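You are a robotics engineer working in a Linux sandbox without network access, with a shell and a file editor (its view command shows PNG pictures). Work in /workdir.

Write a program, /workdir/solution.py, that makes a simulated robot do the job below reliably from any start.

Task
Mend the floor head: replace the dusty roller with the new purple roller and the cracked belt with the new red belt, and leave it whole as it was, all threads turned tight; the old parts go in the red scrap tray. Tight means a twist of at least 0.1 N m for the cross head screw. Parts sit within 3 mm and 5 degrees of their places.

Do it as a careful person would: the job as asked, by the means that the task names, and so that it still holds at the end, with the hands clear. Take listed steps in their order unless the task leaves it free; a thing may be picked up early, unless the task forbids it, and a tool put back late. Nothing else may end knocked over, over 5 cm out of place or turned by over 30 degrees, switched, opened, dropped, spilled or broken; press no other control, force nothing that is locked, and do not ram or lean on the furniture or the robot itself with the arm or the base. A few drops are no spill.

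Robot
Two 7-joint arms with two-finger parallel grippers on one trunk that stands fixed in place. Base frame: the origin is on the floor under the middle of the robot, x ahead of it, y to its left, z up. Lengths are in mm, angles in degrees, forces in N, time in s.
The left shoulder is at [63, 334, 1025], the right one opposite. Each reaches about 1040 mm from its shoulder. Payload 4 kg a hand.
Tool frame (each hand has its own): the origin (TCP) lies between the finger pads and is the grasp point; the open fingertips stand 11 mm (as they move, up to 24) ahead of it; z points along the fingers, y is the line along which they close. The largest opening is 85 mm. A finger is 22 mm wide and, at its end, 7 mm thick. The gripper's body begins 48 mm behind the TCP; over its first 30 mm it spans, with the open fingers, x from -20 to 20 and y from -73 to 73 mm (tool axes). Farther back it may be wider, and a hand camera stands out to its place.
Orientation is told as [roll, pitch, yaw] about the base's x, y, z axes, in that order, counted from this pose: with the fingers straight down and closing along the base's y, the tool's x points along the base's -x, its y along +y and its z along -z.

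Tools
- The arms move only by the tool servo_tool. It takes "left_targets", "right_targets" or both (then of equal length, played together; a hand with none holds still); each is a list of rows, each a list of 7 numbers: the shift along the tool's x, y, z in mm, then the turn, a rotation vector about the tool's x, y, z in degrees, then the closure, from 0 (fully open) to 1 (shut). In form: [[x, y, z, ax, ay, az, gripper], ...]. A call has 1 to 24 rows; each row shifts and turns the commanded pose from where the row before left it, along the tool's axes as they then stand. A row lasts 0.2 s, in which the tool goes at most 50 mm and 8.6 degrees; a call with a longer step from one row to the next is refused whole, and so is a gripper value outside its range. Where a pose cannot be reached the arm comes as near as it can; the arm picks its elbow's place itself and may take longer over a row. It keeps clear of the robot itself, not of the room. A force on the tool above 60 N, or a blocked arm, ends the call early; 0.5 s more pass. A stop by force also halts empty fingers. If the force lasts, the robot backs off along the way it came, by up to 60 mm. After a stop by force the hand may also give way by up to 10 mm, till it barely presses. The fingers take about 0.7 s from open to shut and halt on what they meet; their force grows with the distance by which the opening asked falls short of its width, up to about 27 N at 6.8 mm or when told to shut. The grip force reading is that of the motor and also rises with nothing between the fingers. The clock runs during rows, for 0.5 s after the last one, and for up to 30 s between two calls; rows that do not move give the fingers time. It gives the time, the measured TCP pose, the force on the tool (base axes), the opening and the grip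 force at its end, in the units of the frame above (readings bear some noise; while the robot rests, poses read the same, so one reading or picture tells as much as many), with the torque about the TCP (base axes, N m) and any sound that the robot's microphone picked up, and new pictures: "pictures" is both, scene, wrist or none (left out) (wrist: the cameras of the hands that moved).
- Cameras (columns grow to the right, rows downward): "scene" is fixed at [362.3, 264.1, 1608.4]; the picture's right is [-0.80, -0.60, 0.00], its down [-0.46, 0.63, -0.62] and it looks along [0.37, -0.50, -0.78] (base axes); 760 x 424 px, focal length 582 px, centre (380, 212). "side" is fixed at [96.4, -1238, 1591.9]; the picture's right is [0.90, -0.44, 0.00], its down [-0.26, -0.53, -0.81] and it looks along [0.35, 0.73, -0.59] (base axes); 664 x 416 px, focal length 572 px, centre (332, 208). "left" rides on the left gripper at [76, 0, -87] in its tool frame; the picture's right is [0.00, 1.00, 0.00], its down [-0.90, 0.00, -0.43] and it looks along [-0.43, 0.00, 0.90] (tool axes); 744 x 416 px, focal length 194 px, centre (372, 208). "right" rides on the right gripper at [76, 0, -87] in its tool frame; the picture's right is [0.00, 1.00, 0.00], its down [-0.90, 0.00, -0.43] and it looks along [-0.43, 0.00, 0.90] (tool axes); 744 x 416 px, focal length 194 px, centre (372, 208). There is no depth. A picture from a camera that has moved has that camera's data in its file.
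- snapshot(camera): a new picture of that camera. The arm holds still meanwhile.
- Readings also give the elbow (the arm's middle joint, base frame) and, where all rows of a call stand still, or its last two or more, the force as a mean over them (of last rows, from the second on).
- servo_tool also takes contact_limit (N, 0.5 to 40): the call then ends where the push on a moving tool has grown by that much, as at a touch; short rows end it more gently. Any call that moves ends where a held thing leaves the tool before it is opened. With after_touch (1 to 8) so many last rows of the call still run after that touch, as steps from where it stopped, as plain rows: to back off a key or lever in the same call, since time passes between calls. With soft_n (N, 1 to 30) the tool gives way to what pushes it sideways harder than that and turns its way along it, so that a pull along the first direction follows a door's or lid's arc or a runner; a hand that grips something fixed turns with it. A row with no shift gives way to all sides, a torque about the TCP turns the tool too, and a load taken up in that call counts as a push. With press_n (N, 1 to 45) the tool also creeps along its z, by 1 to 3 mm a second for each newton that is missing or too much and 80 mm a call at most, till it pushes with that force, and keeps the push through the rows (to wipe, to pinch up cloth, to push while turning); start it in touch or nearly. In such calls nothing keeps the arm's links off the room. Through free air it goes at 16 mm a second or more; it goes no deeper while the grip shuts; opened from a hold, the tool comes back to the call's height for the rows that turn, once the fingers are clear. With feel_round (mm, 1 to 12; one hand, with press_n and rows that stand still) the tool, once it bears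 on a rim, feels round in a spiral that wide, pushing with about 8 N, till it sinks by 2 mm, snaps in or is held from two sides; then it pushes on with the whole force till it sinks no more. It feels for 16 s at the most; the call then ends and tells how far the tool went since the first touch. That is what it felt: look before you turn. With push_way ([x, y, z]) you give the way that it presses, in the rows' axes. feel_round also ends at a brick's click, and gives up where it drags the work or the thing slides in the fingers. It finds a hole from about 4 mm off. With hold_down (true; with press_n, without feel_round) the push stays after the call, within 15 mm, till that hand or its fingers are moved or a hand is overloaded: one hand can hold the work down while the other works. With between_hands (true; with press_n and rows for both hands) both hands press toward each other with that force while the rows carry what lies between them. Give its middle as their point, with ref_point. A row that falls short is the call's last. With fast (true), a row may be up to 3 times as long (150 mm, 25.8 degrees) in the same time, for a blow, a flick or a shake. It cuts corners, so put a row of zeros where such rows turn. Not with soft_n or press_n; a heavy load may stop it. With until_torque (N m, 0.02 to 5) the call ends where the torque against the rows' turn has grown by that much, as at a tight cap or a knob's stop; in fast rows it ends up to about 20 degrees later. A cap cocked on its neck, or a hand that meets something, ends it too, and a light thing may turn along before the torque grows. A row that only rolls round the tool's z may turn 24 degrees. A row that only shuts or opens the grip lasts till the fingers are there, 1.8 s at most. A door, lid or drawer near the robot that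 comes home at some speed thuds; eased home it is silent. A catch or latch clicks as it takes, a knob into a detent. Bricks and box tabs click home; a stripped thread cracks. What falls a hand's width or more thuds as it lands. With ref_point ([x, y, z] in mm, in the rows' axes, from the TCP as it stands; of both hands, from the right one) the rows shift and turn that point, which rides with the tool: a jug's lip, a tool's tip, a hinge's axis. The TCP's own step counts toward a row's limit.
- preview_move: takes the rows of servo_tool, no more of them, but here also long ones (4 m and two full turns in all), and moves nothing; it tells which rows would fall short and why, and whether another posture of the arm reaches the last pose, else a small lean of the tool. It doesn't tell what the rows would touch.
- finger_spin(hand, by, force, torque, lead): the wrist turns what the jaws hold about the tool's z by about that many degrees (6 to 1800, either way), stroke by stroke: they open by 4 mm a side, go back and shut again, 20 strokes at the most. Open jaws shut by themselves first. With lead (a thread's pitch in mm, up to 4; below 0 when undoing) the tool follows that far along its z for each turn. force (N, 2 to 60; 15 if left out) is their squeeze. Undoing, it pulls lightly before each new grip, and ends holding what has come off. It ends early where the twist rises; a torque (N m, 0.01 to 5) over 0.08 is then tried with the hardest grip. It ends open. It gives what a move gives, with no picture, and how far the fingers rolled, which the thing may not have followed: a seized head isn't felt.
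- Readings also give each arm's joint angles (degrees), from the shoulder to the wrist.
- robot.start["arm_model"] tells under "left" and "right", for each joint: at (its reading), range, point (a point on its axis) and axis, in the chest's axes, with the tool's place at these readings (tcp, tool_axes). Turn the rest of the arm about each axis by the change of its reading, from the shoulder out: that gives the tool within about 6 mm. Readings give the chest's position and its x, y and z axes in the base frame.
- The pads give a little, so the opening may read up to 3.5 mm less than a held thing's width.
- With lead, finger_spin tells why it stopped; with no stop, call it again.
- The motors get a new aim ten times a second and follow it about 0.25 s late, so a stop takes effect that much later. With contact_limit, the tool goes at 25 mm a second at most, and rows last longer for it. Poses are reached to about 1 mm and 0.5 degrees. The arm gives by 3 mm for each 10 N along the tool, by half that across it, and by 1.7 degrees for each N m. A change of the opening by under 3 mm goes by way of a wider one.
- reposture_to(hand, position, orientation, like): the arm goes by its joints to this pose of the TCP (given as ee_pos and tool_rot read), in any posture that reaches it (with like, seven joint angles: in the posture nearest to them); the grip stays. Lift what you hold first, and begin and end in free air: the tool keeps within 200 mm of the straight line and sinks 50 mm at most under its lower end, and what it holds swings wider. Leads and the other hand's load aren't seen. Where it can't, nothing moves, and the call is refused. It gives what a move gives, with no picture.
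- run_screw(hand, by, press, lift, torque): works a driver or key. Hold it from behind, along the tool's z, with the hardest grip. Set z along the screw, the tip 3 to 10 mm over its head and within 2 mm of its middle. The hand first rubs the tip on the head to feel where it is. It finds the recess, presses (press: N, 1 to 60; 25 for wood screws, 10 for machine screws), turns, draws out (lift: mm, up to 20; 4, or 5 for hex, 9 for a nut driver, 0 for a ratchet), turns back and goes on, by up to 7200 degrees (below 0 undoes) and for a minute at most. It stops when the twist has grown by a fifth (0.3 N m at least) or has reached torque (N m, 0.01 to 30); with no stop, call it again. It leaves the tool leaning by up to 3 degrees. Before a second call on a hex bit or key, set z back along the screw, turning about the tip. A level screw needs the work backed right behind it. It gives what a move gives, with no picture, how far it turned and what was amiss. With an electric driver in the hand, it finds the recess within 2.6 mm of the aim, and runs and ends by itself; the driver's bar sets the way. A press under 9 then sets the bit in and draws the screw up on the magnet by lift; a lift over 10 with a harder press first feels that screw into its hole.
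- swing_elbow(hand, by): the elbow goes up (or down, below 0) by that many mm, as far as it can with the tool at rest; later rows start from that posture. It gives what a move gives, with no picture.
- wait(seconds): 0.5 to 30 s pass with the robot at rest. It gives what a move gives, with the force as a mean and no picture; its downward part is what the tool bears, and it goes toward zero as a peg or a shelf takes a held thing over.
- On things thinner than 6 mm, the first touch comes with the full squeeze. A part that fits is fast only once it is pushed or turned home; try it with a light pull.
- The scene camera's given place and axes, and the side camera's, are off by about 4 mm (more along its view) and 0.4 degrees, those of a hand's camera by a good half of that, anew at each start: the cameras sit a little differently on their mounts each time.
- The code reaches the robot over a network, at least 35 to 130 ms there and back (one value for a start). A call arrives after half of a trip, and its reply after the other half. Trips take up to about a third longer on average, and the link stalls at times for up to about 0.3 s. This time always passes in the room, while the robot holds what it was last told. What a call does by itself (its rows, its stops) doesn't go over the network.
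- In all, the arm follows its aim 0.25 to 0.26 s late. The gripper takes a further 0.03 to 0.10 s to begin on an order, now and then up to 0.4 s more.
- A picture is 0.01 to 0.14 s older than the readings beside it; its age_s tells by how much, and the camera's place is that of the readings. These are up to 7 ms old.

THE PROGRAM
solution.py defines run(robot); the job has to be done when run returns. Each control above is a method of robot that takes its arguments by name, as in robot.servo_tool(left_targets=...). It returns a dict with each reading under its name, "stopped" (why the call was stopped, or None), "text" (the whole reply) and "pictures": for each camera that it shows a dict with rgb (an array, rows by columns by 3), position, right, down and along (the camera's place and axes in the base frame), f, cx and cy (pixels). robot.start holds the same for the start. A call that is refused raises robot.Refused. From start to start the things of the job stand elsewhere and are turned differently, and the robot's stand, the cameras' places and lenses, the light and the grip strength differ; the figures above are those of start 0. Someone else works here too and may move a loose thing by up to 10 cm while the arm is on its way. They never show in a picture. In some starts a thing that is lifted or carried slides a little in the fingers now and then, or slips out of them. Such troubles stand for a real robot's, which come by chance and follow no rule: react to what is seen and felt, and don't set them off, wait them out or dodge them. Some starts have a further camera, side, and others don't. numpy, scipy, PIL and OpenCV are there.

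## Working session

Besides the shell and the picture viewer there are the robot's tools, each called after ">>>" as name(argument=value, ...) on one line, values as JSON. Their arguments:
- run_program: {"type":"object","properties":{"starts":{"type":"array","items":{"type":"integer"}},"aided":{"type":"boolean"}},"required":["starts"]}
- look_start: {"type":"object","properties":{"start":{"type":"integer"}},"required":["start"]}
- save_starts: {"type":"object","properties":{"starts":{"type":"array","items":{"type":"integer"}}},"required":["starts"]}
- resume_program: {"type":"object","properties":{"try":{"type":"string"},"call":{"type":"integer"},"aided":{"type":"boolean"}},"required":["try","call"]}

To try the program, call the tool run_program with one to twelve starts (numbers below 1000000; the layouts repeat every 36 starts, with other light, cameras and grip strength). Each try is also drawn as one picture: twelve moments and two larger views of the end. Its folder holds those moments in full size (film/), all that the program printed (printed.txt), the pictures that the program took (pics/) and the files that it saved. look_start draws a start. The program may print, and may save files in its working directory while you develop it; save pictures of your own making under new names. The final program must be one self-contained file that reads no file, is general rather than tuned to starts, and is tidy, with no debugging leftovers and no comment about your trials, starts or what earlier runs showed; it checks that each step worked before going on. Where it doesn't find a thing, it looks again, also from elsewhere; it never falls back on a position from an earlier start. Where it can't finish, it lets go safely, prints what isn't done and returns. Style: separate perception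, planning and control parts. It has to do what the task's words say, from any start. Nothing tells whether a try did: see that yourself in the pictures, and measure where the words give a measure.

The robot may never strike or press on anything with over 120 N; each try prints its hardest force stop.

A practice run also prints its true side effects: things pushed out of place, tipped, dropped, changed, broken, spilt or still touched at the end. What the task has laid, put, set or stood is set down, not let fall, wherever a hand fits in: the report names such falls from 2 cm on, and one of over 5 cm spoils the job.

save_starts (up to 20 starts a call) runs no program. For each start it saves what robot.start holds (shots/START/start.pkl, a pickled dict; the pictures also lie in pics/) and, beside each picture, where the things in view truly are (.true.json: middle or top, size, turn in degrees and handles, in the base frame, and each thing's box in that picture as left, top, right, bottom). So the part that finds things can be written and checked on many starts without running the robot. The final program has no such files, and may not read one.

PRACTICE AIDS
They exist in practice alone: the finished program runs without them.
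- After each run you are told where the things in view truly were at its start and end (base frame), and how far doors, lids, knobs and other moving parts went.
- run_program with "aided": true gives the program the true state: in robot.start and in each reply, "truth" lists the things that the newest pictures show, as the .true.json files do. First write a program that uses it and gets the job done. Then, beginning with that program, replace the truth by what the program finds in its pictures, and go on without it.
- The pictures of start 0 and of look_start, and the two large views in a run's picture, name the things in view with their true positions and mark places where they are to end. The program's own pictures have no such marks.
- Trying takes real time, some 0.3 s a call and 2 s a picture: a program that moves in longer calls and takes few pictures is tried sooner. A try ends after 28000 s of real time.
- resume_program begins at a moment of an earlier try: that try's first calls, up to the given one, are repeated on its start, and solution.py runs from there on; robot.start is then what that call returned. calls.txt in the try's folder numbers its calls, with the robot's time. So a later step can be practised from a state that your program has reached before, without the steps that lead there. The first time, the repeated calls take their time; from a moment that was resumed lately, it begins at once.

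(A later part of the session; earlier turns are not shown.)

```bash
cd /workdir; ls runs | sed 's/.*start//' | sed 's/[^0-9].*//' | sort -n | uniq | tr '\n' ' '; echo; ls shots | sort -n | tr '\n' ' '; echo; ls runs/102_start308; df -h /workdir | tail -1; cat src/e_control.py
```

```text
2 6 9 10 12 13 20 26 27 34 36 37 38 39 40 41 43 44 45 47 48 49 50 51 52 53 54 55 56 57 58 59 60 61 64 65 66 67 68 69 71 72 73 74 75 76 77 78 79 80 81 82 83 84 85 86 87 88 89 90 91 92 93 94 95 97 98 99 100 101 102 103 104 105 106 107 110 115 116 118 123 124 125 127 133 160 163 168 200 201 202 203 204 205 206 207 208 209 210 211 212 213 214 215 216 217 218 219 220 221 222 223 224 225 226 227 228 229 230 231 232 233 234 235 236 252 253 254 262 267 272 273 280 282 286 288 290 291 297 298 303 304 308 310 311 313 317 324 360 
0 1 2 3 4 5 6 7 8 9 10 11 12 13 14 15 16 17 18 19 20 21 22 23 24 25 26 27 28 29 30 31 32 33 34 35 36 37 38 39 60 61 62 63 64 65 66 67 68 69 96 132 
calls.txt
film
film.png
pics
printed.txt
solution.py
/dev/vda        252G   13G   69G  16% /
# ======================================================================================
# Control
# ======================================================================================

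# grip is the held thing's pose in the tool frame.
Load = namedtuple("Load", "kind grip width")


class Setback(Exception):
    """A step did not work; it may be tried again."""


class Stuck(Setback):
    """A gripped thing does not come away."""


class FellShort(Setback):
    """An arm has not got to a pose."""


class Link:
    """The robot with its newest readings."""

    def __init__(self, robot):
        self.robot = robot
        self.reply = robot.start

    def ask(self, control, **arguments):
        try:
            return getattr(self.robot, control)(**arguments)
        except self.robot.Refused as refusal:
            raise Setback(f"the robot refused a call ({refusal})") from None

    def act(self, control, **arguments):
        self.reply = self.ask(control, **arguments)
        return self.reply


class Hand:
    """One arm. Its rows are relative to the commanded pose, so that pose is tracked as the aim."""

    def __init__(self, link, side):
        self.link, self.side = link, side
        self.mount_fix, self.base_fix = np.eye(4), np.eye(4)
        self.aim = self.pose
        self.closure = 1 - min(self.width, FULL_OPENING) / FULL_OPENING
        self.load = None
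        self.strained = False

    def reading(self, name):
        return np.array(self.link.reply[f"{self.side}_{name}"], float)

    @property
    def pose(self):
        roll, pitch, yaw = self.reading("tool_rot")
        return self.base_fix @ shift(*self.reading("ee_pos")) @ turn(z=yaw) @ turn(y=pitch) @ turn(x=roll) @ DOWN

    @property
    def width(self):
        return max(float(self.reading("gripper_width")), 0.0)

    @property
    def load_pose(self):
        return self.pose @ self.load.grip

    @load_pose.setter
    def load_pose(self, pose):
        self.load = self.load._replace(grip=inv(self.pose) @ pose)

    @property
    def lost_load(self):
        return self.load is not None and self.width < 0.5 * self.load.width

    @property
    def pinching(self):
        """Whether the fingers hold a belt by the edge, with its loop facing the hand."""
        return self.holds(BELT) and abs(self.load.grip[2, 1]) > 0.7

    def holds(self, *kinds):
        return self.load is not None and any(self.load.kind is kind for kind in kinds)

    def body(self):
        """The hand and its load as boxes in the tool frame."""
        return hand_boxes(self.width) + (moved(self.load.kind.solids, self.load.grip) if self.load else [])

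    def holding_at(self, pose):
        """The tool pose that brings the load to a pose."""
        return pose @ inv(self.load.grip)

    def rows(self, poses):
        moves = [inv(a) @ b for a, b in zip([self.aim] + poses, poses)]
        return {f"{self.side}_targets": [[*map(float, place(move)), *map(float, rotvec(move)), float(self.closure)]
                                         for move in moves]}

    def path(self, targets, pace, swing):
        legs = [steps(a, b, pace, swing) for a, b in zip((self.aim,) + targets, targets) if max(apart(a, b)) > 0.01]
        return list(itertools.chain(*legs)) or [targets[-1]]

    def reaches(self, *targets):
        preview = self.link.ask("preview_move", **self.rows(self.path(targets, 250, 45)))
        return "every row is in reach" in preview["text"]

    def play(self, poses, **options):
        """Run up to 24 rows; tell whether they were ended early."""
        start = self.aim
        reply = self.link.act("servo_tool", **self.rows(poses), **options)
        stopped, text = bool(reply["stopped"]), reply["text"]
        if "on the row's line" in text:
            line = [pose for a, b in zip([start] + poses, poses) for pose in [a] + steps(a, b, 0.2, 0.2)]
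            self.aim = min(line, key=lambda pose: np.hypot(*apart(pose, self.pose)))
        elif stopped or "out of reach" in text or "press_n" in options:
            self.aim, self.strained = self.pose, "press_n" in options
        elif self.strained:
            self.aim, self.strained = self.pose, False
        else:
            self.aim = poses[-1]
        if self.load and ("left the tool" in text or self.lost_load):
            raise Setback(f"the {self.load.kind.name} slipped out of the fingers")
        if "out of reach" in text:
            raise FellShort(f"the {self.side} arm fell short of a pose")
        if stopped and not options:
            raise Setback(f"the {self.side} arm was stopped ({reply['stopped']})")
        return stopped

    def move(self, *targets, pace=40.0, swing=8.0, touch=None, opening=None, settle=2):
        """Go through poses at a pace in mm a row; with touch (N), stop at a contact and tell whether there was one."""
        if opening is not None:
            self.closure = 1 - opening / FULL_OPENING
        poses = self.path(targets, pace, swing)
        poses += [poses[-1]] * settle
        options = {"contact_limit": touch} if touch else {}
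        return any(self.play(poses[i:i + 24], **options) for i in range(0, len(poses), 24))

    def shove(self, x=0.0, y=0.0, z=0.0, **options):
        """Move along the base's axes."""
        return self.move(shift(x, y, z) @ self.aim, **options)

    def home_in(self, *targets, point=(0.0, 0.0, FINGERTIP), **options):
        """Go through poses one by one, each time taking out what a point of the tool has missed its place by."""
        for target in targets:
            self.aim = shift(*(apply(self.pose, point) - apply(self.aim, point))) @ self.aim
            if self.move(target, settle=1, **options):
                return True
        return False

    def push(self, way, force, poses, **options):
        """Keep up a push in a direction while going through poses."""
        return self.play(poses, press_n=force, push_way=[*map(float, self.aim[:3, :3].T @ way)], **options)

    def press(self, force, rows, swivel=0.0, **options):
        """Push down for some rows, each of which may turn the tool about the vertical."""
        poses = [shift(*place(self.aim)) @ turn(z=swivel * (row + 1)) @ attitude(self.aim) for row in range(rows)]
        return self.push((0, 0, -1), force, poses, **options)

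    def reposture(self, pose, joints):
        """Go by the joints to an upright pose, in the posture nearest to some joint angles."""
        self.link.act("reposture_to", hand=self.side, position=[*map(float, place(pose))],
                      orientation=[0.0, 0.0, float(heading(pose @ DOWN))], like=joints)
        self.aim = self.pose

    def grip(self, kind, pose, width):
        """Shut the fingers on a thing of a known width."""
        self.move(self.aim, opening=0, settle=1)
        if not -min(3.5, width / 2) < self.width - width < 3.5:
            raise Setback(f"the fingers missed the {kind.name}")
        self.load = Load(kind, inv(self.pose) @ pose, self.width)

    def spread(self, opening):
        """Set the opening of empty fingers."""
        if not self.load and abs(self.width - min(opening, FULL_OPENING)) > 1:
            self.move(self.aim, opening=min(opening, FULL_OPENING), settle=0)

    def release(self, opening):
        self.load = None
        self.spread(opening)
```

>>> run_program(starts=[396,397,400,401,402,403,404,407,408,409,410,413])

```text
start 396: the program ran to its end; ended at 860 s after 463 calls; force stops 0; side effects: none; picture: runs/103_start396/film.png
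truly, at the start (base frame, mm): purple roller middle [513.0, -279.0, 738.0], turned 88.0 degrees; red belt middle [584.0, -435.0, 741.0], turned -90.0 degrees; yellow belt cover middle [685.0, -146.0, 767.0], turned -90.0 degrees; grey sole plate middle [685.0, -263.0, 786.0], turned -90.0 degrees; dusty roller middle [647.0, -253.0, 760.0], turned -90.0 degrees; scrap top [658.0, -570.0, 724.0], turned -90.0 degrees; red scrap tray middle [658.0, -570.0, 732.0], turned -90.0 degrees; yellow bristle strip middle [610.0, -725.0, 785.0], turned -90.0 degrees; electric cross screwdriver middle [829.0, -460.0, 879.0], turned -90.0 degrees; green bristle strip middle [660.0, -725.0, 785.0], turned -90.0 degrees
truly, at the end (base frame, mm): purple roller middle [647.0, -254.0, 760.0], turned -90.0 degrees; red belt middle [676.0, -149.0, 760.0], turned -89.0 degrees; yellow belt cover middle [685.0, -146.0, 767.0], turned -90.0 degrees; grey sole plate middle [685.0, -263.0, 786.0], turned -90.0 degrees; cross head screw middle [693.0, -188.0, 781.0], turned -107.0 degrees; dusty roller middle [655.0, -585.0, 742.0], turned -180.0 degrees; cracked belt middle [658.0, -544.0, 737.0], turned -90.0 degrees; scrap top [658.0, -570.0, 724.0], turned -90.0 degrees; blue mailer right front ear middle [477.0, 461.0, 721.0], turned to -0.0 degrees (shut 90.0, open 0.0); blue mailer right wall top middle [560.0, 415.0, 721.0], turned to 0.0 degrees (shut 90.0, open 0.0); blue mailer right inner wall middle [560.0, 381.0, 721.0], turned to 0.0 degrees (shut 90.0, open 0.0); blue mailer right outer wall middle [560.0, 450.0, 721.0], turned to -0.0 degrees (shut 90.0, open 0.0); electric cross screwdriver middle [829.0, -457.0, 879.0], turned -90.0 degrees; red scrap tray middle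 [658.0, -570.0, 732.0], turned -90.0 degrees; yellow bristle strip middle [610.0, -725.0, 785.0], turned -90.0 degrees; blue mailer front wall middle [475.0, 580.0, 721.0], turned to 0.0 degrees (shut 90.0, open 0.0)
truly, parts that move: blue mailer right front ear turns from 90 (shut) to 0 (open) degrees: -0 at the start, -0 to -0 on the way, -0 at the end; blue mailer right wall top turns from 90 (shut) to 0 (open) degrees: 0 at the start, 0 to 0 on the way, 0 at the end; blue mailer right inner wall turns from 90 (shut) to 0 (open) degrees: 0 at the start, 0 to 0 on the way, 0 at the end; blue mailer right outer wall turns from 90 (shut) to 0 (open) degrees: -0 at the start, -0 to -0 on the way, -0 at the end; blue mailer front wall turns from 90 (shut) to 0 (open) degrees: 0 at the start, 0 to 0 on the way, 0 at the end; blue mailer right back ear turns from 90 (shut) to 0 (open) degrees: 0 at the start, 0 to 0 on the way, 0 at the end; way bar (green end pushed in: it drives in; red: o slides from -5 (shut) to 5 (open) mm: -5 at the start, -5 to 5 on the way, 5 at the end; electric cross screwdriver shaft turns from 0 (shut) to 360 (open) degrees: 0 at the start, 0 to 11020.8 on the way, 3894.3 at the end
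The floor head is mended.

start 397: the program ran to its end; ended at 843 s after 448 calls; force stops 0; side effects: none; picture: runs/103_start397/film.png
truly, at the start (base frame, mm): purple roller middle [552.0, -248.0, 743.0], turned -90.0 degrees; red belt middle [619.0, -402.0, 733.0], turned 72.0 degrees; yellow belt cover middle [685.0, -146.0, 767.0], turned -90.0 degrees; grey sole plate middle [685.0, -263.0, 786.0], turned -90.0 degrees; dusty roller middle [647.0, -253.0, 760.0], turned -90.0 degrees; scrap top [658.0, -570.0, 724.0], turned -90.0 degrees; red scrap tray middle [658.0, -570.0, 732.0], turned -90.0 degrees; electric cross screwdriver middle [829.0, -460.0, 879.0], turned -90.0 degrees; yellow bristle strip middle [610.0, -725.0, 785.0], turned -90.0 degrees; green bristle strip middle [660.0, -725.0, 785.0], turned -90.0 degrees
truly, at the end (base frame, mm): purple roller middle [647.0, -253.0, 760.0], turned -90.0 degrees; red belt middle [676.0, -148.0, 760.0], turned -89.0 degrees; yellow belt cover middle [685.0, -146.0, 767.0], turned -90.0 degrees; grey sole plate middle [685.0, -263.0, 786.0], turned -90.0 degrees; cross head screw middle [693.0, -188.0, 781.0], turned -39.0 degrees; dusty roller middle [657.0, -592.0, 742.0], turned 0.0 degrees; cracked belt middle [657.0, -544.0, 737.0], turned -90.0 degrees; scrap top [659.0, -571.0, 724.0], turned -90.0 degrees; blue mailer right front ear middle [476.0, 461.0, 721.0], turned to -0.0 degrees (shut 90.0, open 0.0); blue mailer right wall top middle [560.0, 415.0, 721.0], turned to 0.0 degrees (shut 90.0, open 0.0); blue mailer right inner wall middle [560.0, 381.0, 721.0], turned to 0.0 degrees (shut 90.0, open 0.0); blue mailer right outer wall middle [560.0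, 450.0, 721.0], turned to -0.0 degrees (shut 90.0, open 0.0); electric cross screwdriver middle [827.0, -458.0, 879.0], turned -90.0 degrees; red scrap tray middle [659.0, -571.0, 732.0], turned -90.0 degrees; yellow bristle strip middle [610.0, -725.0, 785.0], turned -90.0 degrees; blue mailer front wall middle [475.0, 580.0, 721.0], turned to 0.0 degrees (shut 90.0, open 0.0)
truly, parts that move: blue mailer right front ear turns from 90 (shut) to 0 (open) degrees: -0 at the start, -0 to -0 on the way, -0 at the end; blue mailer right wall top turns from 90 (shut) to 0 (open) degrees: 0 at the start, 0 to 0 on the way, 0 at the end; blue mailer right inner wall turns from 90 (shut) to 0 (open) degrees: 0 at the start, 0 to 0 on the way, 0 at the end; blue mailer right outer wall turns from 90 (shut) to 0 (open) degrees: -0 at the start, -0 to -0 on the way, -0 at the end; blue mailer front wall turns from 90 (shut) to 0 (open) degrees: 0 at the start, 0 to 0 on the way, 0 at the end; blue mailer right back ear turns from 90 (shut) to 0 (open) degrees: 0 at the start, 0 to 0 on the way, 0 at the end; way bar (green end pushed in: it drives in; red: o slides from -5 (shut) to 5 (open) mm: -5 at the start, -5 to 5 on the way, 5 at the end; electric cross screwdriver shaft turns from 0 (shut) to 360 (open) degrees: 0 at the start, 0 to 11449.8 on the way, 4228.3 at the end
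The floor head is mended.

start 400: the program ran to its end; ended at 902 s after 465 calls; force stops 0; side effects: none; picture: runs/103_start400/film.png
truly, at the start (base frame, mm): purple roller middle [552.0, -248.0, 743.0], turned -90.0 degrees; red belt middle [544.0, -407.0, 733.0], turned 82.0 degrees; yellow belt cover middle [685.0, -146.0, 767.0], turned -90.0 degrees; grey sole plate middle [685.0, -263.0, 786.0], turned -90.0 degrees; dusty roller middle [647.0, -253.0, 760.0], turned -90.0 degrees; scrap top [658.0, -570.0, 724.0], turned -90.0 degrees; red scrap tray middle [658.0, -570.0, 732.0], turned -90.0 degrees; address label middle [713.0, 250.0, 795.0], turned -90.0 degrees; yellow bristle strip middle [610.0, -725.0, 785.0], turned -90.0 degrees; electric cross screwdriver middle [829.0, -460.0, 879.0], turned -90.0 degrees; green bristle strip middle [660.0, -725.0, 785.0], turned -90.0 degrees; label feeder middle [761.0, 250.0, 757.0], turned -90.0 degrees; blue mailer right inner wall middle [560.0, 381.0, 721.0], turned to 0.0 degrees (shut 90.0, open 0.0); green bristle strip middle [710.0, -725.0, 785.0], turned -90.0 degrees
truly, at the end (base frame, mm): purple roller middle [647.0, -253.0, 760.0], turned -90.0 degrees; red belt middle [676.0, -149.0, 760.0], turned -89.0 degrees; yellow belt cover middle [685.0, -146.0, 767.0], turned -90.0 degrees; grey sole plate middle [685.0, -263.0, 786.0], turned -90.0 degrees; cross head screw middle [693.0, -188.0, 781.0], turned 3.0 degrees; dusty roller middle [660.0, -593.0, 743.0], turned 0.0 degrees; cracked belt middle [658.0, -540.0, 737.0], turned -90.0 degrees; scrap top [658.0, -570.0, 724.0], turned -90.0 degrees; blue mailer right front ear middle [477.0,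 461.0, 721.0], turned to -0.0 degrees (shut 90.0, open 0.0); blue mailer right wall top middle [560.0, 415.0, 721.0], turned to 0.0 degrees (shut 90.0, open 0.0); blue mailer right inner wall middle [560.0, 381.0, 721.0], turned to 0.0 degrees (shut 90.0, open 0.0); blue mailer right outer wall middle [560.0, 450.0, 721.0], turned to -0.0 degrees (shut 90.0, open 0.0); electric cross screwdriver middle [830.0, -458.0, 879.0], turned -89.0 degrees; red scrap tray middle [658.0, -570.0, 732.0], turned -90.0 degrees; blue mailer front wall middle [475.0, 580.0, 721.0], turned to 0.0 degrees (shut 90.0, open 0.0); yellow bristle strip middle [610.0, -725.0, 785.0], turned -90.0 degrees
truly, parts that move: blue mailer right inner wall turns from 90 (shut) to 0 (open) degrees: 0 at the start, 0 to 0 on the way, 0 at the end; blue mailer right front ear turns from 90 (shut) to 0 (open) degrees: -0 at the start, -0 to -0 on the way, -0 at the end; blue mailer right wall top turns from 90 (shut) to 0 (open) degrees: 0 at the start, 0 to 0 on the way, 0 at the end; blue mailer right outer wall turns from 90 (shut) to 0 (open) degrees: -0 at the start, -0 to -0 on the way, -0 at the end; blue mailer front wall turns from 90 (shut) to 0 (open) degrees: 0 at the start, 0 to 0 on the way, 0 at the end; blue mailer right back ear turns from 90 (shut) to 0 (open) degrees: 0 at the start, 0 to 0 on the way, 0 at the end; way bar (green end pushed in: it drives in; red: o slides from -5 (shut) to 5 (open) mm: -5 at the start, -5 to 5 on the way, 5 at the end; electric cross screwdriver shaft turns from 0 (shut) to 360 (open) degrees: 0 at the start, 0 to 12048 on the way, 4995.9 at the end
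The floor head is mended.

start 401: the program ran to its end; ended at 785 s after 424 calls; force stops 0; side effects: none; picture: runs/103_start401/film.png
truly, at the start (base frame, mm): purple roller middle [552.0, -298.0, 743.0], turned -90.0 degrees; red belt middle [584.0, -485.0, 741.0], turned -90.0 degrees; yellow belt cover middle [685.0, -196.0, 767.0], turned -90.0 degrees; grey sole plate middle [685.0, -313.0, 786.0], turned -90.0 degrees; cross head screw middle [693.0, -238.0, 781.0], turned -90.0 degrees; cross head screw middle [693.0, -404.0, 781.0], turned -90.0 degrees; cross head screw middle [741.0, -255.0, 781.0], turned -90.0 degrees; cross head screw middle [741.0, -390.0, 781.0], turned -90.0 degrees; dusty roller middle [647.0, -303.0, 760.0], turned -90.0 degrees; scrap top [658.0, -620.0, 724.0], turned -90.0 degrees; electric cross screwdriver middle [829.0, -510.0, 879.0], turned -90.0 degrees; red scrap tray middle [658.0, -620.0, 732.0], turned -90.0 degrees; way bar (green end pushed in: it drives in; red: o middle [834.0, -510.0, 828.0], slid to -5.0 (shut -5.0, open 5.0); yellow bristle strip middle [610.0, -775.0, 785.0], turned -90.0 degrees; address label middle [713.0, 200.0, 795.0], turned -90.0 degrees; green bristle strip middle [660.0, -775.0, 785.0], turned -90.0 degrees
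truly, at the end (base frame, mm): purple roller middle [647.0, -303.0, 760.0], turned -90.0 degrees; red belt middle [676.0, -199.0, 760.0], turned -90.0 degrees; yellow belt cover middle [686.0, -196.0, 767.0], turned -90.0 degrees; grey sole plate middle [685.0, -313.0, 786.0], turned -90.0 degrees; cross head screw middle [693.0, -238.0, 781.0], turned 109.0 degrees; cross head screw middle [693.0, -404.0, 781.0], turned -132.0 degrees; cross head screw middle [741.0, -255.0, 781.0], turned 31.0 degrees; cross head screw middle [741.0, -390.0, 781.0], turned -58.0 degrees; dusty roller middle [658.0, -641.0, 743.0], turned -179.0 degrees; cracked belt middle [660.0, -593.0, 737.0], turned -89.0 degrees; scrap top [658.0, -620.0, 724.0], turned -90.0 degrees; blue mailer right front ear middle [476.0, 411.0, 721.0], turned to -0.0 degrees (shut 90.0, open 0.0); blue mailer right outer wall middle [560.0, 400.0, 721.0], turned to -0.0 degrees (shut 90.0, open 0.0); blue mailer right wall top middle [560.0, 365.0, 721.0], turned to 0.0 degrees (shut 90.0, open 0.0); blue mailer front wall middle [475.0, 530.0, 721.0], turned to 0.0 degrees (shut 90.0, open 0.0); blue mailer right inner wall middle [560.0, 331.0, 721.0], turned to 0.0 degrees (shut 90.0, open 0.0)
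truly, parts that move: way bar (green end pushed in: it drives in; red: o slides from -5 (shut) to 5 (open) mm: -5 at the start, -5 to 5 on the way, 5 at the end; blue mailer right front ear turns from 90 (shut) to 0 (open) degrees: -0 at the start, -0 to -0 on the way, -0 at the end; blue mailer right outer wall turns from 90 (shut) to 0 (open) degrees: -0 at the start, -0 to -0 on the way, -0 at the end; blue mailer right wall top turns from 90 (shut) to 0 (open) degrees: 0 at the start, 0 to 0 on the way, 0 at the end; blue mailer front wall turns from 90 (shut) to 0 (open) degrees: 0 at the start, 0 to 0 on the way, 0 at the end; blue mailer right inner wall turns from 90 (shut) to 0 (open) degrees: 0 at the start, 0 to 0 on the way, 0 at the end; electric cross screwdriver shaft turns from 0 (shut) to 360 (open) degrees: 0 at the start, 0 to 11684.9 on the way, 4614.6 at the end
The floor head is mended.

start 402: the program ran to its end; ended at 907 s after 461 calls; force stops 0; side effects: none; picture: runs/103_start402/film.png
truly, at the start (base frame, mm): purple roller middle [552.0, -248.0, 743.0], turned -90.0 degrees; red belt middle [535.0, -479.0, 724.0], turned -5.0 degrees; yellow belt cover middle [685.0, -146.0, 767.0], turned -90.0 degrees; grey sole plate middle [685.0, -263.0, 786.0], turned -90.0 degrees; cross head screw middle [693.0, -188.0, 781.0], turned -90.0 degrees; cross head screw middle [693.0, -354.0, 781.0], turned -90.0 degrees; dusty roller middle [647.0, -253.0, 760.0], turned -90.0 degrees; scrap top [658.0, -570.0, 724.0], turned -90.0 degrees; electric cross screwdriver middle [829.0, -460.0, 879.0], turned -90.0 degrees; red scrap tray middle [658.0, -570.0, 732.0], turned -90.0 degrees; address label middle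 [713.0, 250.0, 795.0], turned -90.0 degrees; way bar (green end pushed in: it drives in; red: o middle [834.0, -460.0, 828.0], slid to -5.0 (shut -5.0, open 5.0); yellow bristle strip middle [610.0, -725.0, 785.0], turned -90.0 degrees; green bristle strip middle [660.0, -725.0, 785.0], turned -90.0 degrees
truly, at the end (base frame, mm): purple roller middle [647.0, -253.0, 760.0], turned -90.0 degrees; red belt middle [676.0, -149.0, 760.0], turned -90.0 degrees; yellow belt cover middle [685.0, -146.0, 767.0], turned -90.0 degrees; grey sole plate middle [685.0, -263.0, 786.0], turned -90.0 degrees; cross head screw middle [693.0, -188.0, 781.0], turned 104.0 degrees; cross head screw middle [693.0, -354.0, 781.0], turned 106.0 degrees; dusty roller middle [661.0, -591.0, 742.0], turned 0.0 degrees; cracked belt middle [656.0, -542.0, 737.0], turned -90.0 degrees; scrap top [659.0, -570.0, 724.0], turned -90.0 degrees; blue mailer right front ear middle [477.0, 461.0, 721.0], turned to -0.0 degrees (shut 90.0, open 0.0); blue mailer right wall top middle [560.0, 415.0, 721.0], turned to 0.0 degrees (shut 90.0, open 0.0); blue mailer right inner wall middle [560.0, 381.0, 721.0], turned to 0.0 degrees (shut 90.0, open 0.0); blue mailer right outer wall middle [560.0, 450.0, 721.0], turned to -0.0 degrees (shut 90.0, open 0.0); electric cross screwdriver middle [829.0, -460.0, 879.0], turned -89.0 degrees; red scrap tray middle [659.0, -570.0, 732.0], turned -90.0 degrees; blue mailer front wall middle [475.0, 580.0, 721.0], turned to 0.0 degrees (shut 90.0, open 0.0)
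truly, parts that move: way bar (green end pushed in: it drives in; red: o slides from -5 (shut) to 5 (open) mm: -5 at the start, -5 to 5 on the way, 5 at the end; blue mailer right front ear turns from 90 (shut) to 0 (open) degrees: -0 at the start, -0 to -0 on the way, -0 at the end; blue mailer right wall top turns from 90 (shut) to 0 (open) degrees: 0 at the start, 0 to 0 on the way, 0 at the end; blue mailer right inner wall turns from 90 (shut) to 0 (open) degrees: 0 at the start, 0 to 0 on the way, 0 at the end; blue mailer right outer wall turns from 90 (shut) to 0 (open) degrees: -0 at the start, -0 to -0 on the way, -0 at the end; blue mailer front wall turns from 90 (shut) to 0 (open) degrees: 0 at the start, 0 to 0 on the way, 0 at the end; electric cross screwdriver shaft turns from 0 (shut) to 360 (open) degrees: 0 at the start, 0 to 11684.2 on the way, 4512 at the end; blue mailer right back ear turns from 90 (shut) to 0 (open) degrees: 0 at the start, 0 to 0 on the way, 0 at the end
The floor head is mended.

start 403: the program ran to its end; ended at 881 s after 457 calls; force stops 0; side effects: none; picture: runs/103_start403/film.png
truly, at the start (base frame, mm): purple roller middle [552.0, -248.0, 743.0], turned -90.0 degrees; red belt middle [500.0, -442.0, 724.0], turned 11.0 degrees; yellow belt cover middle [685.0, -146.0, 767.0], turned -90.0 degrees; grey sole plate middle [685.0, -263.0, 786.0], turned -90.0 degrees; cross head screw middle [693.0, -188.0, 781.0], turned -90.0 degrees; cross head screw middle [693.0, -354.0, 781.0], turned -90.0 degrees; cross head screw middle [741.0, -205.0, 781.0], turned -90.0 degrees; dusty roller middle [647.0, -253.0, 760.0], turned -90.0 degrees; scrap top [658.0, -570.0, 724.0], turned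 -90.0 degrees; yellow bristle strip middle [610.0, -725.0, 785.0], turned -90.0 degrees; red scrap tray middle [658.0, -570.0, 732.0], turned -90.0 degrees; green bristle strip middle [660.0, -725.0, 785.0], turned -90.0 degrees; electric cross screwdriver middle [829.0, -460.0, 879.0], turned -90.0 degrees; green bristle strip middle [710.0, -725.0, 785.0], turned -90.0 degrees; way bar (green end pushed in: it drives in; red: o middle [834.0, -460.0, 828.0], slid to -5.0 (shut -5.0, open 5.0); yellow bristle strip middle [760.0, -725.0, 785.0], turned -90.0 degrees
truly, at the end (base frame, mm): purple roller middle [647.0, -254.0, 760.0], turned -90.0 degrees; red belt middle [675.0, -149.0, 760.0], turned -89.0 degrees; yellow belt cover middle [685.0, -146.0, 767.0], turned -90.0 degrees; grey sole plate middle [685.0, -263.0, 786.0], turned -90.0 degrees; cross head screw middle [693.0, -188.0, 781.0], turned -78.0 degrees; cross head screw middle [693.0, -354.0, 781.0], turned -144.0 degrees; cross head screw middle [741.0, -205.0, 781.0], turned 84.0 degrees; dusty roller middle [658.0, -600.0, 743.0], turned -1.0 degrees; cracked belt middle [659.0, -546.0, 737.0], turned -90.0 degrees; scrap top [658.0, -573.0, 724.0], turned -90.0 degrees; blue mailer right front ear middle [477.0, 461.0, 721.0], turned to -0.0 degrees (shut 90.0, open 0.0); blue mailer right wall top middle [560.0, 415.0, 721.0], turned to 0.0 degrees (shut 90.0, open 0.0); blue mailer right inner wall middle [560.0, 381.0, 721.0], turned to 0.0 degrees (shut 90.0, open 0.0); blue mailer right outer wall middle [560.0, 450.0, 721.0], turned to -0.0 degrees (shut 90.0, open 0.0); electric cross screwdriver middle [829.0, -459.0, 879.0], turned -89.0 degrees; red scrap tray middle [658.0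, -573.0, 732.0], turned -90.0 degrees
truly, parts that move: way bar (green end pushed in: it drives in; red: o slides from -5 (shut) to 5 (open) mm: -5 at the start, -5 to 5 on the way, 5 at the end; blue mailer right front ear turns from 90 (shut) to 0 (open) degrees: -0 at the start, -0 to -0 on the way, -0 at the end; blue mailer right wall top turns from 90 (shut) to 0 (open) degrees: 0 at the start, 0 to 0 on the way, 0 at the end; blue mailer right inner wall turns from 90 (shut) to 0 (open) degrees: 0 at the start, 0 to 0 on the way, 0 at the end; blue mailer right outer wall turns from 90 (shut) to 0 (open) degrees: -0 at the start, -0 to -0 on the way, -0 at the end; electric cross screwdriver shaft turns from 0 (shut) to 360 (open) degrees: 0 at the start, 0 to 11229.8 on the way, 3977.4 at the end; blue mailer front wall turns from 90 (shut) to 0 (open) degrees: 0 at the start, 0 to 0 on the way, 0 at the end
The floor head is mended.

start 404: the program ran to its end; ended at 890 s after 464 calls; force stops 0; side effects: none; picture: runs/103_start404/film.png
truly, at the start (base frame, mm): purple roller middle [552.0, -248.0, 743.0], turned -90.0 degrees; red belt middle [499.0, -423.0, 724.0], turned -29.0 degrees; yellow belt cover middle [685.0, -146.0, 767.0], turned -90.0 degrees; grey sole plate middle [685.0, -263.0, 786.0], turned -90.0 degrees; cross head screw middle [693.0, -188.0, 781.0], turned -90.0 degrees; cross head screw middle [741.0, -205.0, 781.0], turned -90.0 degrees; dusty roller middle [647.0, -253.0, 760.0], turned -90.0 degrees; scrap top [658.0, -570.0, 724.0], turned -90.0 degrees; electric cross screwdriver middle [829.0, -460.0, 879.0], turned -90.0 degrees; red scrap tray middle [658.0, -570.0, 732.0],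 turned -90.0 degrees; way bar (green end pushed in: it drives in; red: o middle [834.0, -460.0, 828.0], slid to -5.0 (shut -5.0, open 5.0); yellow bristle strip middle [610.0, -725.0, 785.0], turned -90.0 degrees
truly, at the end (base frame, mm): purple roller middle [647.0, -253.0, 760.0], turned -90.0 degrees; red belt middle [676.0, -149.0, 760.0], turned -88.0 degrees; yellow belt cover middle [686.0, -146.0, 767.0], turned -90.0 degrees; grey sole plate middle [685.0, -263.0, 786.0], turned -90.0 degrees; cross head screw middle [693.0, -188.0, 781.0], turned -34.0 degrees; cross head screw middle [741.0, -205.0, 781.0], turned 46.0 degrees; dusty roller middle [660.0, -593.0, 742.0], turned -179.0 degrees; cracked belt middle [660.0, -545.0, 737.0], turned -89.0 degrees; scrap top [658.0, -569.0, 724.0], turned -90.0 degrees; blue mailer right front ear middle [476.0, 461.0, 721.0], turned to -0.0 degrees (shut 90.0, open 0.0); blue mailer right wall top middle [560.0, 415.0, 721.0], turned to 0.0 degrees (shut 90.0, open 0.0); blue mailer right inner wall middle [560.0, 381.0, 721.0], turned to 0.0 degrees (shut 90.0, open 0.0); blue mailer right outer wall middle [560.0, 450.0, 721.0], turned to -0.0 degrees (shut 90.0, open 0.0); electric cross screwdriver middle [830.0, -460.0, 879.0], turned -90.0 degrees; red scrap tray middle [658.0, -569.0, 732.0], turned -90.0 degrees; yellow bristle strip middle [610.0, -725.0, 785.0], turned -90.0 degrees
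truly, parts that move: way bar (green end pushed in: it drives in; red: o slides from -5 (shut) to 5 (open) mm: -5 at the start, -5 to 5 on the way, 5 at the end; blue mailer right front ear turns from 90 (shut) to 0 (open) degrees: -0 at the start, -0 to -0 on the way, -0 at the end; blue mailer right wall top turns from 90 (shut) to 0 (open) degrees: 0 at the start, 0 to 0 on the way, 0 at the end; blue mailer right inner wall turns from 90 (shut) to 0 (open) degrees: 0 at the start, 0 to 0 on the way, 0 at the end; blue mailer right outer wall turns from 90 (shut) to 0 (open) degrees: -0 at the start, -0 to -0 on the way, -0 at the end; blue mailer front wall turns from 90 (shut) to 0 (open) degrees: 0 at the start, 0 to 0 on the way, 0 at the end; blue mailer right back ear turns from 90 (shut) to 0 (open) degrees: 0 at the start, 0 to 0 on the way, 0 at the end; electric cross screwdriver shaft turns from 0 (shut) to 360 (open) degrees: 0 at the start, 0 to 11005.1 on the way, 3877.1 at the end
The floor head is mended.

start 407: the program ran to its end; ended at 892 s after 456 calls; force stops 0; side effects: none; picture: runs/103_start407/film.png
truly, at the start (base frame, mm): purple roller middle [552.0, -248.0, 743.0], turned -90.0 degrees; red belt middle [503.0, -303.0, 724.0], turned -38.0 degrees; yellow belt cover middle [685.0, -146.0, 767.0], turned -90.0 degrees; grey sole plate middle [685.0, -263.0, 786.0], turned -90.0 degrees; dusty roller middle [647.0, -253.0, 760.0], turned -90.0 degrees; scrap top [658.0, -570.0, 724.0], turned -90.0 degrees; address label middle [713.0, 250.0, 795.0], turned -90.0 degrees; electric cross screwdriver middle [829.0, -460.0, 879.0], turned -90.0 degrees; red scrap tray middle [658.0, -570.0, 732.0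], turned -90.0 degrees; label feeder middle [761.0, 250.0, 757.0], turned -90.0 degrees; way bar (green end pushed in: it drives in; red: o middle [834.0, -460.0, 828.0], slid to -5.0 (shut -5.0, open 5.0); yellow bristle strip middle [610.0, -725.0, 785.0], turned -90.0 degrees
truly, at the end (base frame, mm): purple roller middle [647.0, -253.0, 760.0], turned -90.0 degrees; red belt middle [676.0, -149.0, 760.0], turned -90.0 degrees; yellow belt cover middle [685.0, -146.0, 767.0], turned -90.0 degrees; grey sole plate middle [685.0, -263.0, 786.0], turned -90.0 degrees; cross head screw middle [693.0, -188.0, 781.0], turned -15.0 degrees; dusty roller middle [656.0, -592.0, 742.0], turned -180.0 degrees; cracked belt middle [656.0, -544.0, 737.0], turned -90.0 degrees; scrap top [658.0, -569.0, 724.0], turned -90.0 degrees; blue mailer right front ear middle [476.0, 461.0, 721.0], turned to -0.0 degrees (shut 90.0, open 0.0); blue mailer right wall top middle [560.0, 415.0, 721.0], turned to 0.0 degrees (shut 90.0, open 0.0); blue mailer right inner wall middle [560.0, 381.0, 721.0], turned to 0.0 degrees (shut 90.0, open 0.0); blue mailer right outer wall middle [560.0, 450.0, 721.0], turned to -0.0 degrees (shut 90.0, open 0.0); electric cross screwdriver middle [828.0, -458.0, 879.0], turned -90.0 degrees; red scrap tray middle [658.0, -569.0, 732.0], turned -90.0 degrees; blue mailer front wall middle [475.0, 580.0, 721.0], turned to 0.0 degrees (shut 90.0, open 0.0); yellow bristle strip middle [610.0, -725.0, 785.0], turned -90.0 degrees
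truly, parts that move: way bar (green end pushed in: it drives in; red: o slides from -5 (shut) to 5 (open) mm: -5 at the start, -5 to 5 on the way, 5 at the end; blue mailer right front ear turns from 90 (shut) to 0 (open) degrees: -0 at the start, -0 to -0 on the way, -0 at the end; blue mailer right wall top turns from 90 (shut) to 0 (open) degrees: 0 at the start, 0 to 0 on the way, 0 at the end; blue mailer right inner wall turns from 90 (shut) to 0 (open) degrees: 0 at the start, 0 to 0 on the way, 0 at the end; blue mailer right outer wall turns from 90 (shut) to 0 (open) degrees: -0 at the start, -0 to -0 on the way, -0 at the end; blue mailer front wall turns from 90 (shut) to 0 (open) degrees: 0 at the start, 0 to 0 on the way, 0 at the end; blue mailer right back ear turns from 90 (shut) to 0 (open) degrees: 0 at the start, 0 to 0 on the way, 0 at the end; electric cross screwdriver shaft turns from 0 (shut) to 360 (open) degrees: 0 at the start, 0 to 11652.3 on the way, 4621.1 at the end
The floor head is mended.

start 408: the program ran to its end; ended at 954 s after 504 calls; force stops 0; side effects: none; picture: runs/103_start408/film.png
truly, at the start (base frame, mm): purple roller middle [552.0, -248.0, 743.0], turned -90.0 degrees; red belt middle [629.0, -394.0, 724.0], turned -94.0 degrees; yellow belt cover middle [685.0, -146.0, 767.0], turned -90.0 degrees; grey sole plate middle [685.0, -263.0, 786.0], turned -90.0 degrees; cross head screw middle [693.0, -188.0, 781.0], turned -90.0 degrees; cross head screw middle [741.0, -205.0, 781.0], turned -90.0 degrees; dusty roller middle [647.0, -253.0, 760.0], turned -90.0 degrees; scrap top [658.0, -570.0, 724.0], turned -90.0 degrees; red scrap tray middle [658.0, -570.0, 732.0], turned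 -90.0 degrees; yellow bristle strip middle [610.0, -725.0, 785.0], turned -90.0 degrees; electric cross screwdriver middle [829.0, -460.0, 879.0], turned -90.0 degrees; green bristle strip middle [660.0, -725.0, 785.0], turned -90.0 degrees; way bar (green end pushed in: it drives in; red: o middle [834.0, -460.0, 828.0], slid to -5.0 (shut -5.0, open 5.0); green bristle strip middle [710.0, -725.0, 785.0], turned -90.0 degrees; yellow bristle strip middle [760.0, -725.0, 785.0], turned -90.0 degrees
truly, at the end (base frame, mm): purple roller middle [647.0, -254.0, 760.0], turned -90.0 degrees; red belt middle [675.0, -149.0, 760.0], turned -90.0 degrees; yellow belt cover middle [685.0, -146.0, 767.0], turned -90.0 degrees; grey sole plate middle [685.0, -263.0, 786.0], turned -90.0 degrees; cross head screw middle [693.0, -188.0, 781.0], turned -23.0 degrees; cross head screw middle [741.0, -205.0, 781.0], turned 0.0 degrees; dusty roller middle [657.0, -586.0, 742.0], turned -180.0 degrees; cracked belt middle [657.0, -544.0, 737.0], turned -90.0 degrees; scrap top [658.0, -569.0, 724.0], turned -90.0 degrees; blue mailer right front ear middle [477.0, 461.0, 721.0], turned to -0.0 degrees (shut 90.0, open 0.0); blue mailer right wall top middle [560.0, 415.0, 721.0], turned to 0.0 degrees (shut 90.0, open 0.0); blue mailer right inner wall middle [560.0, 381.0, 721.0], turned to 0.0 degrees (shut 90.0, open 0.0); blue mailer right outer wall middle [560.0, 450.0, 721.0], turned to -0.0 degrees (shut 90.0, open 0.0); electric cross screwdriver middle [829.0, -461.0, 879.0], turned -90.0 degrees; red scrap tray middle [658.0, -569.0, 732.0], turned -90.0 degrees; yellow bristle strip middle [610.0, -725.0, 785.0], turned -90.0 degrees
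truly, parts that move: way bar (green end pushed in: it drives in; red: o slides from -5 (shut) to 5 (open) mm: -5 at the start, -5 to 5 on the way, 5 at the end; blue mailer right front ear turns from 90 (shut) to 0 (open) degrees: -0 at the start, -0 to -0 on the way, -0 at the end; blue mailer right wall top turns from 90 (shut) to 0 (open) degrees: 0 at the start, 0 to 0 on the way, 0 at the end; blue mailer right inner wall turns from 90 (shut) to 0 (open) degrees: 0 at the start, 0 to 0 on the way, 0 at the end; blue mailer right outer wall turns from 90 (shut) to 0 (open) degrees: -0 at the start, -0 to -0 on the way, -0 at the end; blue mailer front wall turns from 90 (shut) to 0 (open) degrees: 0 at the start, 0 to 0 on the way, 0 at the end; electric cross screwdriver shaft turns from 0 (shut) to 360 (open) degrees: 0 at the start, 0 to 11196.7 on the way, 2981.4 at the end
The floor head is mended.

start 409: the program ran to its end; ended at 880 s after 450 calls; force stops 0; side effects: none; picture: runs/103_start409/film.png
truly, at the start (base frame, mm): purple roller middle [552.0, -298.0, 743.0], turned -90.0 degrees; red belt middle [753.0, -462.0, 733.0], turned 52.0 degrees; yellow belt cover middle [685.0, -196.0, 767.0], turned -90.0 degrees; grey sole plate middle [685.0, -313.0, 786.0], turned -90.0 degrees; cross head screw middle [693.0, -238.0, 781.0], turned -90.0 degrees; cross head screw middle [741.0, -255.0, 781.0], turned -90.0 degrees; dusty roller middle [647.0, -303.0, 760.0], turned -90.0 degrees; scrap top [658.0, -620.0, 724.0], turned -90.0 degrees; yellow bristle strip middle [610.0, -775.0, 785.0], turned -90.0 degrees; red scrap tray middle [658.0, -620.0, 732.0], turned -90.0 degrees; green bristle strip middle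 [660.0, -775.0, 785.0], turned -90.0 degrees; electric cross screwdriver middle [829.0, -510.0, 879.0], turned -90.0 degrees; green bristle strip middle [710.0, -775.0, 785.0], turned -90.0 degrees; way bar (green end pushed in: it drives in; red: o middle [834.0, -510.0, 828.0], slid to -5.0 (shut -5.0, open 5.0); yellow bristle strip middle [760.0, -775.0, 785.0], turned -90.0 degrees
truly, at the end (base frame, mm): purple roller middle [647.0, -303.0, 760.0], turned -90.0 degrees; red belt middle [676.0, -199.0, 760.0], turned -89.0 degrees; yellow belt cover middle [685.0, -196.0, 767.0], turned -90.0 degrees; grey sole plate middle [685.0, -313.0, 786.0], turned -90.0 degrees; cross head screw middle [693.0, -238.0, 781.0], turned -9.0 degrees; cross head screw middle [741.0, -255.0, 781.0], turned 124.0 degrees; dusty roller middle [657.0, -636.0, 742.0], turned -180.0 degrees; cracked belt middle [655.0, -597.0, 737.0], turned -90.0 degrees; scrap top [658.0, -620.0, 724.0], turned -90.0 degrees; blue mailer right front ear middle [477.0, 411.0, 721.0], turned to -0.0 degrees (shut 90.0, open 0.0); blue mailer right outer wall middle [560.0, 400.0, 721.0], turned to -0.0 degrees (shut 90.0, open 0.0); blue mailer front wall middle [475.0, 530.0, 721.0], turned to 0.0 degrees (shut 90.0, open 0.0); blue mailer right wall top middle [560.0, 365.0, 721.0], turned to 0.0 degrees (shut 90.0, open 0.0); blue mailer right inner wall middle [560.0, 331.0, 721.0], turned to 0.0 degrees (shut 90.0, open 0.0); electric cross screwdriver middle [829.0, -512.0, 879.0], turned -90.0 degrees; blue mailer middle [560.0, 530.0, 721.0], turned -90.0 degrees
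truly, parts that move: way bar (green end pushed in: it drives in; red: o slides from -5 (shut) to 5 (open) mm: -5 at the start, -5 to 5 on the way, 5 at the end; blue mailer right front ear turns from 90 (shut) to 0 (open) degrees: -0 at the start, -0 to -0 on the way, -0 at the end; blue mailer right outer wall turns from 90 (shut) to 0 (open) degrees: -0 at the start, -0 to -0 on the way, -0 at the end; blue mailer right wall top turns from 90 (shut) to 0 (open) degrees: 0 at the start, 0 to 0 on the way, 0 at the end; blue mailer front wall turns from 90 (shut) to 0 (open) degrees: 0 at the start, 0 to 0 on the way, 0 at the end; blue mailer right inner wall turns from 90 (shut) to 0 (open) degrees: 0 at the start, 0 to 0 on the way, 0 at the end; electric cross screwdriver shaft turns from 0 (shut) to 360 (open) degrees: 0 at the start, 0 to 12297.4 on the way, 5299.4 at the end
The floor head is mended.

start 410: the program ran to its end; ended at 873 s after 462 calls; force stops 0; side effects: none; picture: runs/103_start410/film.png
truly, at the start (base frame, mm): purple roller middle [552.0, -248.0, 743.0], turned -90.0 degrees; red belt middle [627.0, -402.0, 733.0], turned -84.0 degrees; yellow belt cover middle [685.0, -146.0, 767.0], turned -90.0 degrees; grey sole plate middle [685.0, -263.0, 786.0], turned -90.0 degrees; dusty roller middle [647.0, -253.0, 760.0], turned -90.0 degrees; scrap top [658.0, -570.0, 724.0], turned -90.0 degrees; electric cross screwdriver middle [829.0, -460.0, 879.0], turned -90.0 degrees; red scrap tray middle [658.0, -570.0, 732.0], turned -90.0 degrees; way bar (green end pushed in: it drives in; red: o middle [834.0, -460.0, 828.0], slid to -5.0 (shut -5.0, open 5.0); address label middle [713.0, 250.0, 795.0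], turned -90.0 degrees; yellow bristle strip middle [610.0, -725.0, 785.0], turned -90.0 degrees; electric cross screwdriver shaft middle [828.0, -460.0, 775.0], turned to 0.0 degrees (shut 0.0, open 360.0); green bristle strip middle [660.0, -725.0, 785.0], turned -90.0 degrees; leaflet middle [894.0, -168.0, 868.0], turned -87.0 degrees
truly, at the end (base frame, mm): purple roller middle [647.0, -254.0, 760.0], turned -90.0 degrees; red belt middle [676.0, -149.0, 760.0], turned -90.0 degrees; yellow belt cover middle [685.0, -146.0, 767.0], turned -90.0 degrees; grey sole plate middle [685.0, -263.0, 786.0], turned -90.0 degrees; cross head screw middle [693.0, -188.0, 781.0], turned 67.0 degrees; dusty roller middle [660.0, -592.0, 742.0], turned -180.0 degrees; cracked belt middle [658.0, -544.0, 737.0], turned -90.0 degrees; scrap top [658.0, -570.0, 724.0], turned -90.0 degrees; blue mailer right front ear middle [477.0, 461.0, 721.0], turned to -0.0 degrees (shut 90.0, open 0.0); blue mailer right wall top middle [560.0, 415.0, 721.0], turned to 0.0 degrees (shut 90.0, open 0.0); blue mailer right inner wall middle [560.0, 381.0, 721.0], turned to 0.0 degrees (shut 90.0, open 0.0); blue mailer right outer wall middle [560.0, 450.0, 721.0], turned to -0.0 degrees (shut 90.0, open 0.0); electric cross screwdriver middle [829.0, -462.0, 879.0], turned -90.0 degrees; red scrap tray middle [658.0, -570.0, 732.0], turned -90.0 degrees; blue mailer front wall middle [475.0, 580.0, 721.0], turned to 0.0 degrees (shut 90.0, open 0.0); yellow bristle strip middle [610.0, -725.0, 785.0], turned -90.0 degrees
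truly, parts that move: way bar (green end pushed in: it drives in; red: o slides from -5 (shut) to 5 (open) mm: -5 at the start, -5 to 5 on the way, 5 at the end; electric cross screwdriver shaft turns from 0 (shut) to 360 (open) degrees: 0 at the start, 0 to 11026.5 on the way, 3988.8 at the end; blue mailer right front ear turns from 90 (shut) to 0 (open) degrees: -0 at the start, -0 to -0 on the way, -0 at the end; blue mailer right wall top turns from 90 (shut) to 0 (open) degrees: 0 at the start, 0 to 0 on the way, 0 at the end; blue mailer right inner wall turns from 90 (shut) to 0 (open) degrees: 0 at the start, 0 to 0 on the way, 0 at the end; blue mailer right outer wall turns from 90 (shut) to 0 (open) degrees: -0 at the start, -0 to -0 on the way, -0 at the end; blue mailer front wall turns from 90 (shut) to 0 (open) degrees: 0 at the start, 0 to 0 on the way, 0 at the end; blue mailer right back ear turns from 90 (shut) to 0 (open) degrees: 0 at the start, 0 to 0 on the way, 0 at the end
The floor head is mended.

start 413: the program ran to its end; ended at 991 s after 496 calls; force stops 0; side effects: none; picture: runs/103_start413/film.png
truly, at the start (base frame, mm): purple roller middle [552.0, -248.0, 743.0], turned -90.0 degrees; red belt middle [593.0, -390.0, 724.0], turned -122.0 degrees; yellow belt cover middle [685.0, -146.0, 767.0], turned -90.0 degrees; grey sole plate middle [685.0, -263.0, 786.0], turned -90.0 degrees; cross head screw middle [693.0, -188.0, 781.0], turned -90.0 degrees; cross head screw middle [741.0, -205.0, 781.0], turned -90.0 degrees; dusty roller middle [647.0, -253.0, 760.0], turned -90.0 degrees; scrap top [658.0, -570.0, 724.0], turned -90.0 degrees; red scrap tray middle [658.0, -570.0, 732.0],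 turned -90.0 degrees; electric cross screwdriver middle [829.0, -460.0, 879.0], turned -90.0 degrees; way bar (green end pushed in: it drives in; red: o middle [834.0, -460.0, 828.0], slid to -5.0 (shut -5.0, open 5.0); yellow bristle strip middle [610.0, -725.0, 785.0], turned -90.0 degrees; electric cross screwdriver shaft middle [828.0, -460.0, 775.0], turned to 0.0 degrees (shut 0.0, open 360.0); green bristle strip middle [660.0, -725.0, 785.0], turned -90.0 degrees; green bristle strip middle [710.0, -725.0, 785.0], turned -90.0 degrees
truly, at the end (base frame, mm): purple roller middle [647.0, -254.0, 760.0], turned -90.0 degrees; red belt middle [676.0, -149.0, 760.0], turned -90.0 degrees; yellow belt cover middle [685.0, -146.0, 767.0], turned -90.0 degrees; grey sole plate middle [685.0, -263.0, 786.0], turned -90.0 degrees; cross head screw middle [693.0, -188.0, 781.0], turned 16.0 degrees; cross head screw middle [741.0, -205.0, 781.0], turned -37.0 degrees; dusty roller middle [658.0, -591.0, 742.0], turned -179.0 degrees; cracked belt middle [660.0, -540.0, 737.0], turned -89.0 degrees; scrap top [658.0, -570.0, 724.0], turned -90.0 degrees; blue mailer right front ear middle [477.0, 461.0, 721.0], turned to -0.0 degrees (shut 90.0, open 0.0); blue mailer right inner wall middle [560.0, 381.0, 721.0], turned to 0.0 degrees (shut 90.0, open 0.0); blue mailer right wall top middle [560.0, 415.0, 721.0], turned to 0.0 degrees (shut 90.0, open 0.0); blue mailer right outer wall middle [560.0, 450.0, 721.0], turned to -0.0 degrees (shut 90.0, open 0.0); electric cross screwdriver middle [828.0, -459.0, 879.0], turned -89.0 degrees; red scrap tray middle [658.0, -570.0, 732.0], turned -90.0 degrees; blue mailer front wall middle [475.0, 580.0, 721.0], turned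 to 0.0 degrees (shut 90.0, open 0.0)
truly, parts that move: way bar (green end pushed in: it drives in; red: o slides from -5 (shut) to 5 (open) mm: -5 at the start, -5 to 5 on the way, 5 at the end; electric cross screwdriver shaft turns from 0 (shut) to 360 (open) degrees: 0 at the start, 0 to 11592.3 on the way, 4561.4 at the end; blue mailer right front ear turns from 90 (shut) to 0 (open) degrees: -0 at the start, -0 to -0 on the way, -0 at the end; blue mailer right wall top turns from 90 (shut) to 0 (open) degrees: 0 at the start, 0 to 0 on the way, 0 at the end; blue mailer right inner wall turns from 90 (shut) to 0 (open) degrees: 0 at the start, 0 to 0 on the way, 0 at the end; blue mailer right outer wall turns from 90 (shut) to 0 (open) degrees: -0 at the start, -0 to -0 on the way, -0 at the end; blue mailer front wall turns from 90 (shut) to 0 (open) degrees: 0 at the start, 0 to 0 on the way, 0 at the end; blue mailer right back ear turns from 90 (shut) to 0 (open) degrees: 0 at the start, 0 to 0 on the way, 0 at the end
The floor head is mended.
```

```bash
cd /workdir; for d in runs/103_start*; do echo $d $(grep " wait" $d/calls.txt | awk '{printf "%s ",$1}'); done; sed -n 405,504p runs/103_start408/calls.txt | awk '{printf "%s:%s:%s  ",$1,$2,substr($4,1,4)} $4=="snapshot"{print ""}'; ls runs/103_start408/film
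```

```text
runs/103_start396
runs/103_start397
runs/103_start400
runs/103_start401
runs/103_start402
runs/103_start403
runs/103_start404
runs/103_start407
runs/103_start408 260 361
runs/103_start409
runs/103_start410
runs/103_start413
405:766.2:serv  406:767.5:serv  407:769.3:serv  408:770.5:serv  409:771.8:serv  410:774.7:serv  411:775.7:serv  412:777.2:serv  413:780.3:serv  414:781.3:serv  415:784.0:serv  416:785.4:serv  417:785.5:snap  
418:787.1:serv  419:787.1:snap  
420:789.0:serv  421:789.0:snap  
422:790.7:serv  423:790.7:snap  
424:791.7:prev  425:792.7:serv  426:796.2:serv  427:796.3:snap  
428:798.3:serv  429:799.9:serv  430:801.9:serv  431:803.2:serv  432:808.6:serv  433:809.3:serv  434:814.1:serv  435:814.2:snap  
436:819.7:serv  437:821.1:serv  438:825.0:serv  439:828.2:serv  440:832.2:serv  441:837.6:serv  442:839.0:serv  443:839.0:snap  
444:841.9:serv  445:843.7:serv  446:845.0:serv  447:846.5:serv  448:848.6:serv  449:850.8:serv  450:852.5:serv  451:855.3:serv  452:855.4:snap  
453:856.7:serv  454:856.7:snap  
455:859.7:serv  456:861.0:serv  457:862.4:serv  458:863.9:serv  459:866.1:serv  460:868.3:serv  461:870.9:serv  462:872.7:serv  463:875.5:serv  464:875.5:snap  
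465:879.0:serv  466:880.6:serv  467:882.0:serv  468:883.5:serv  469:885.7:serv  470:887.8:serv  471:890.3:serv  472:892.0:serv  473:895.6:serv  474:895.7:snap  
475:898.0:serv  476:899.6:serv  477:900.9:serv  478:902.5:serv  479:904.7:serv  480:906.8:serv  481:909.8:serv  482:911.6:serv  483:913.8:serv  484:913.8:snap  
485:915.7:serv  486:917.3:serv  487:918.6:serv  488:920.2:serv  489:922.3:serv  490:924.5:serv  491:927.3:serv  492:929.0:serv  493:930.8:serv  494:930.8:snap  
495:935.8:serv  496:937.4:serv  497:938.7:serv  498:940.2:serv  499:942.0:serv  500:945.6:serv  501:946.7:serv  502:948.9:serv  503:952.4:serv  504:953.6:serv  00_0s.png
01_52s.png
02_90s.png
03_136s.png
04_170s.png
05_239s.png
06_299s.png
07_416s.png
08_521s.png
09_726s.png
10_853s.png
11_954s.png
```

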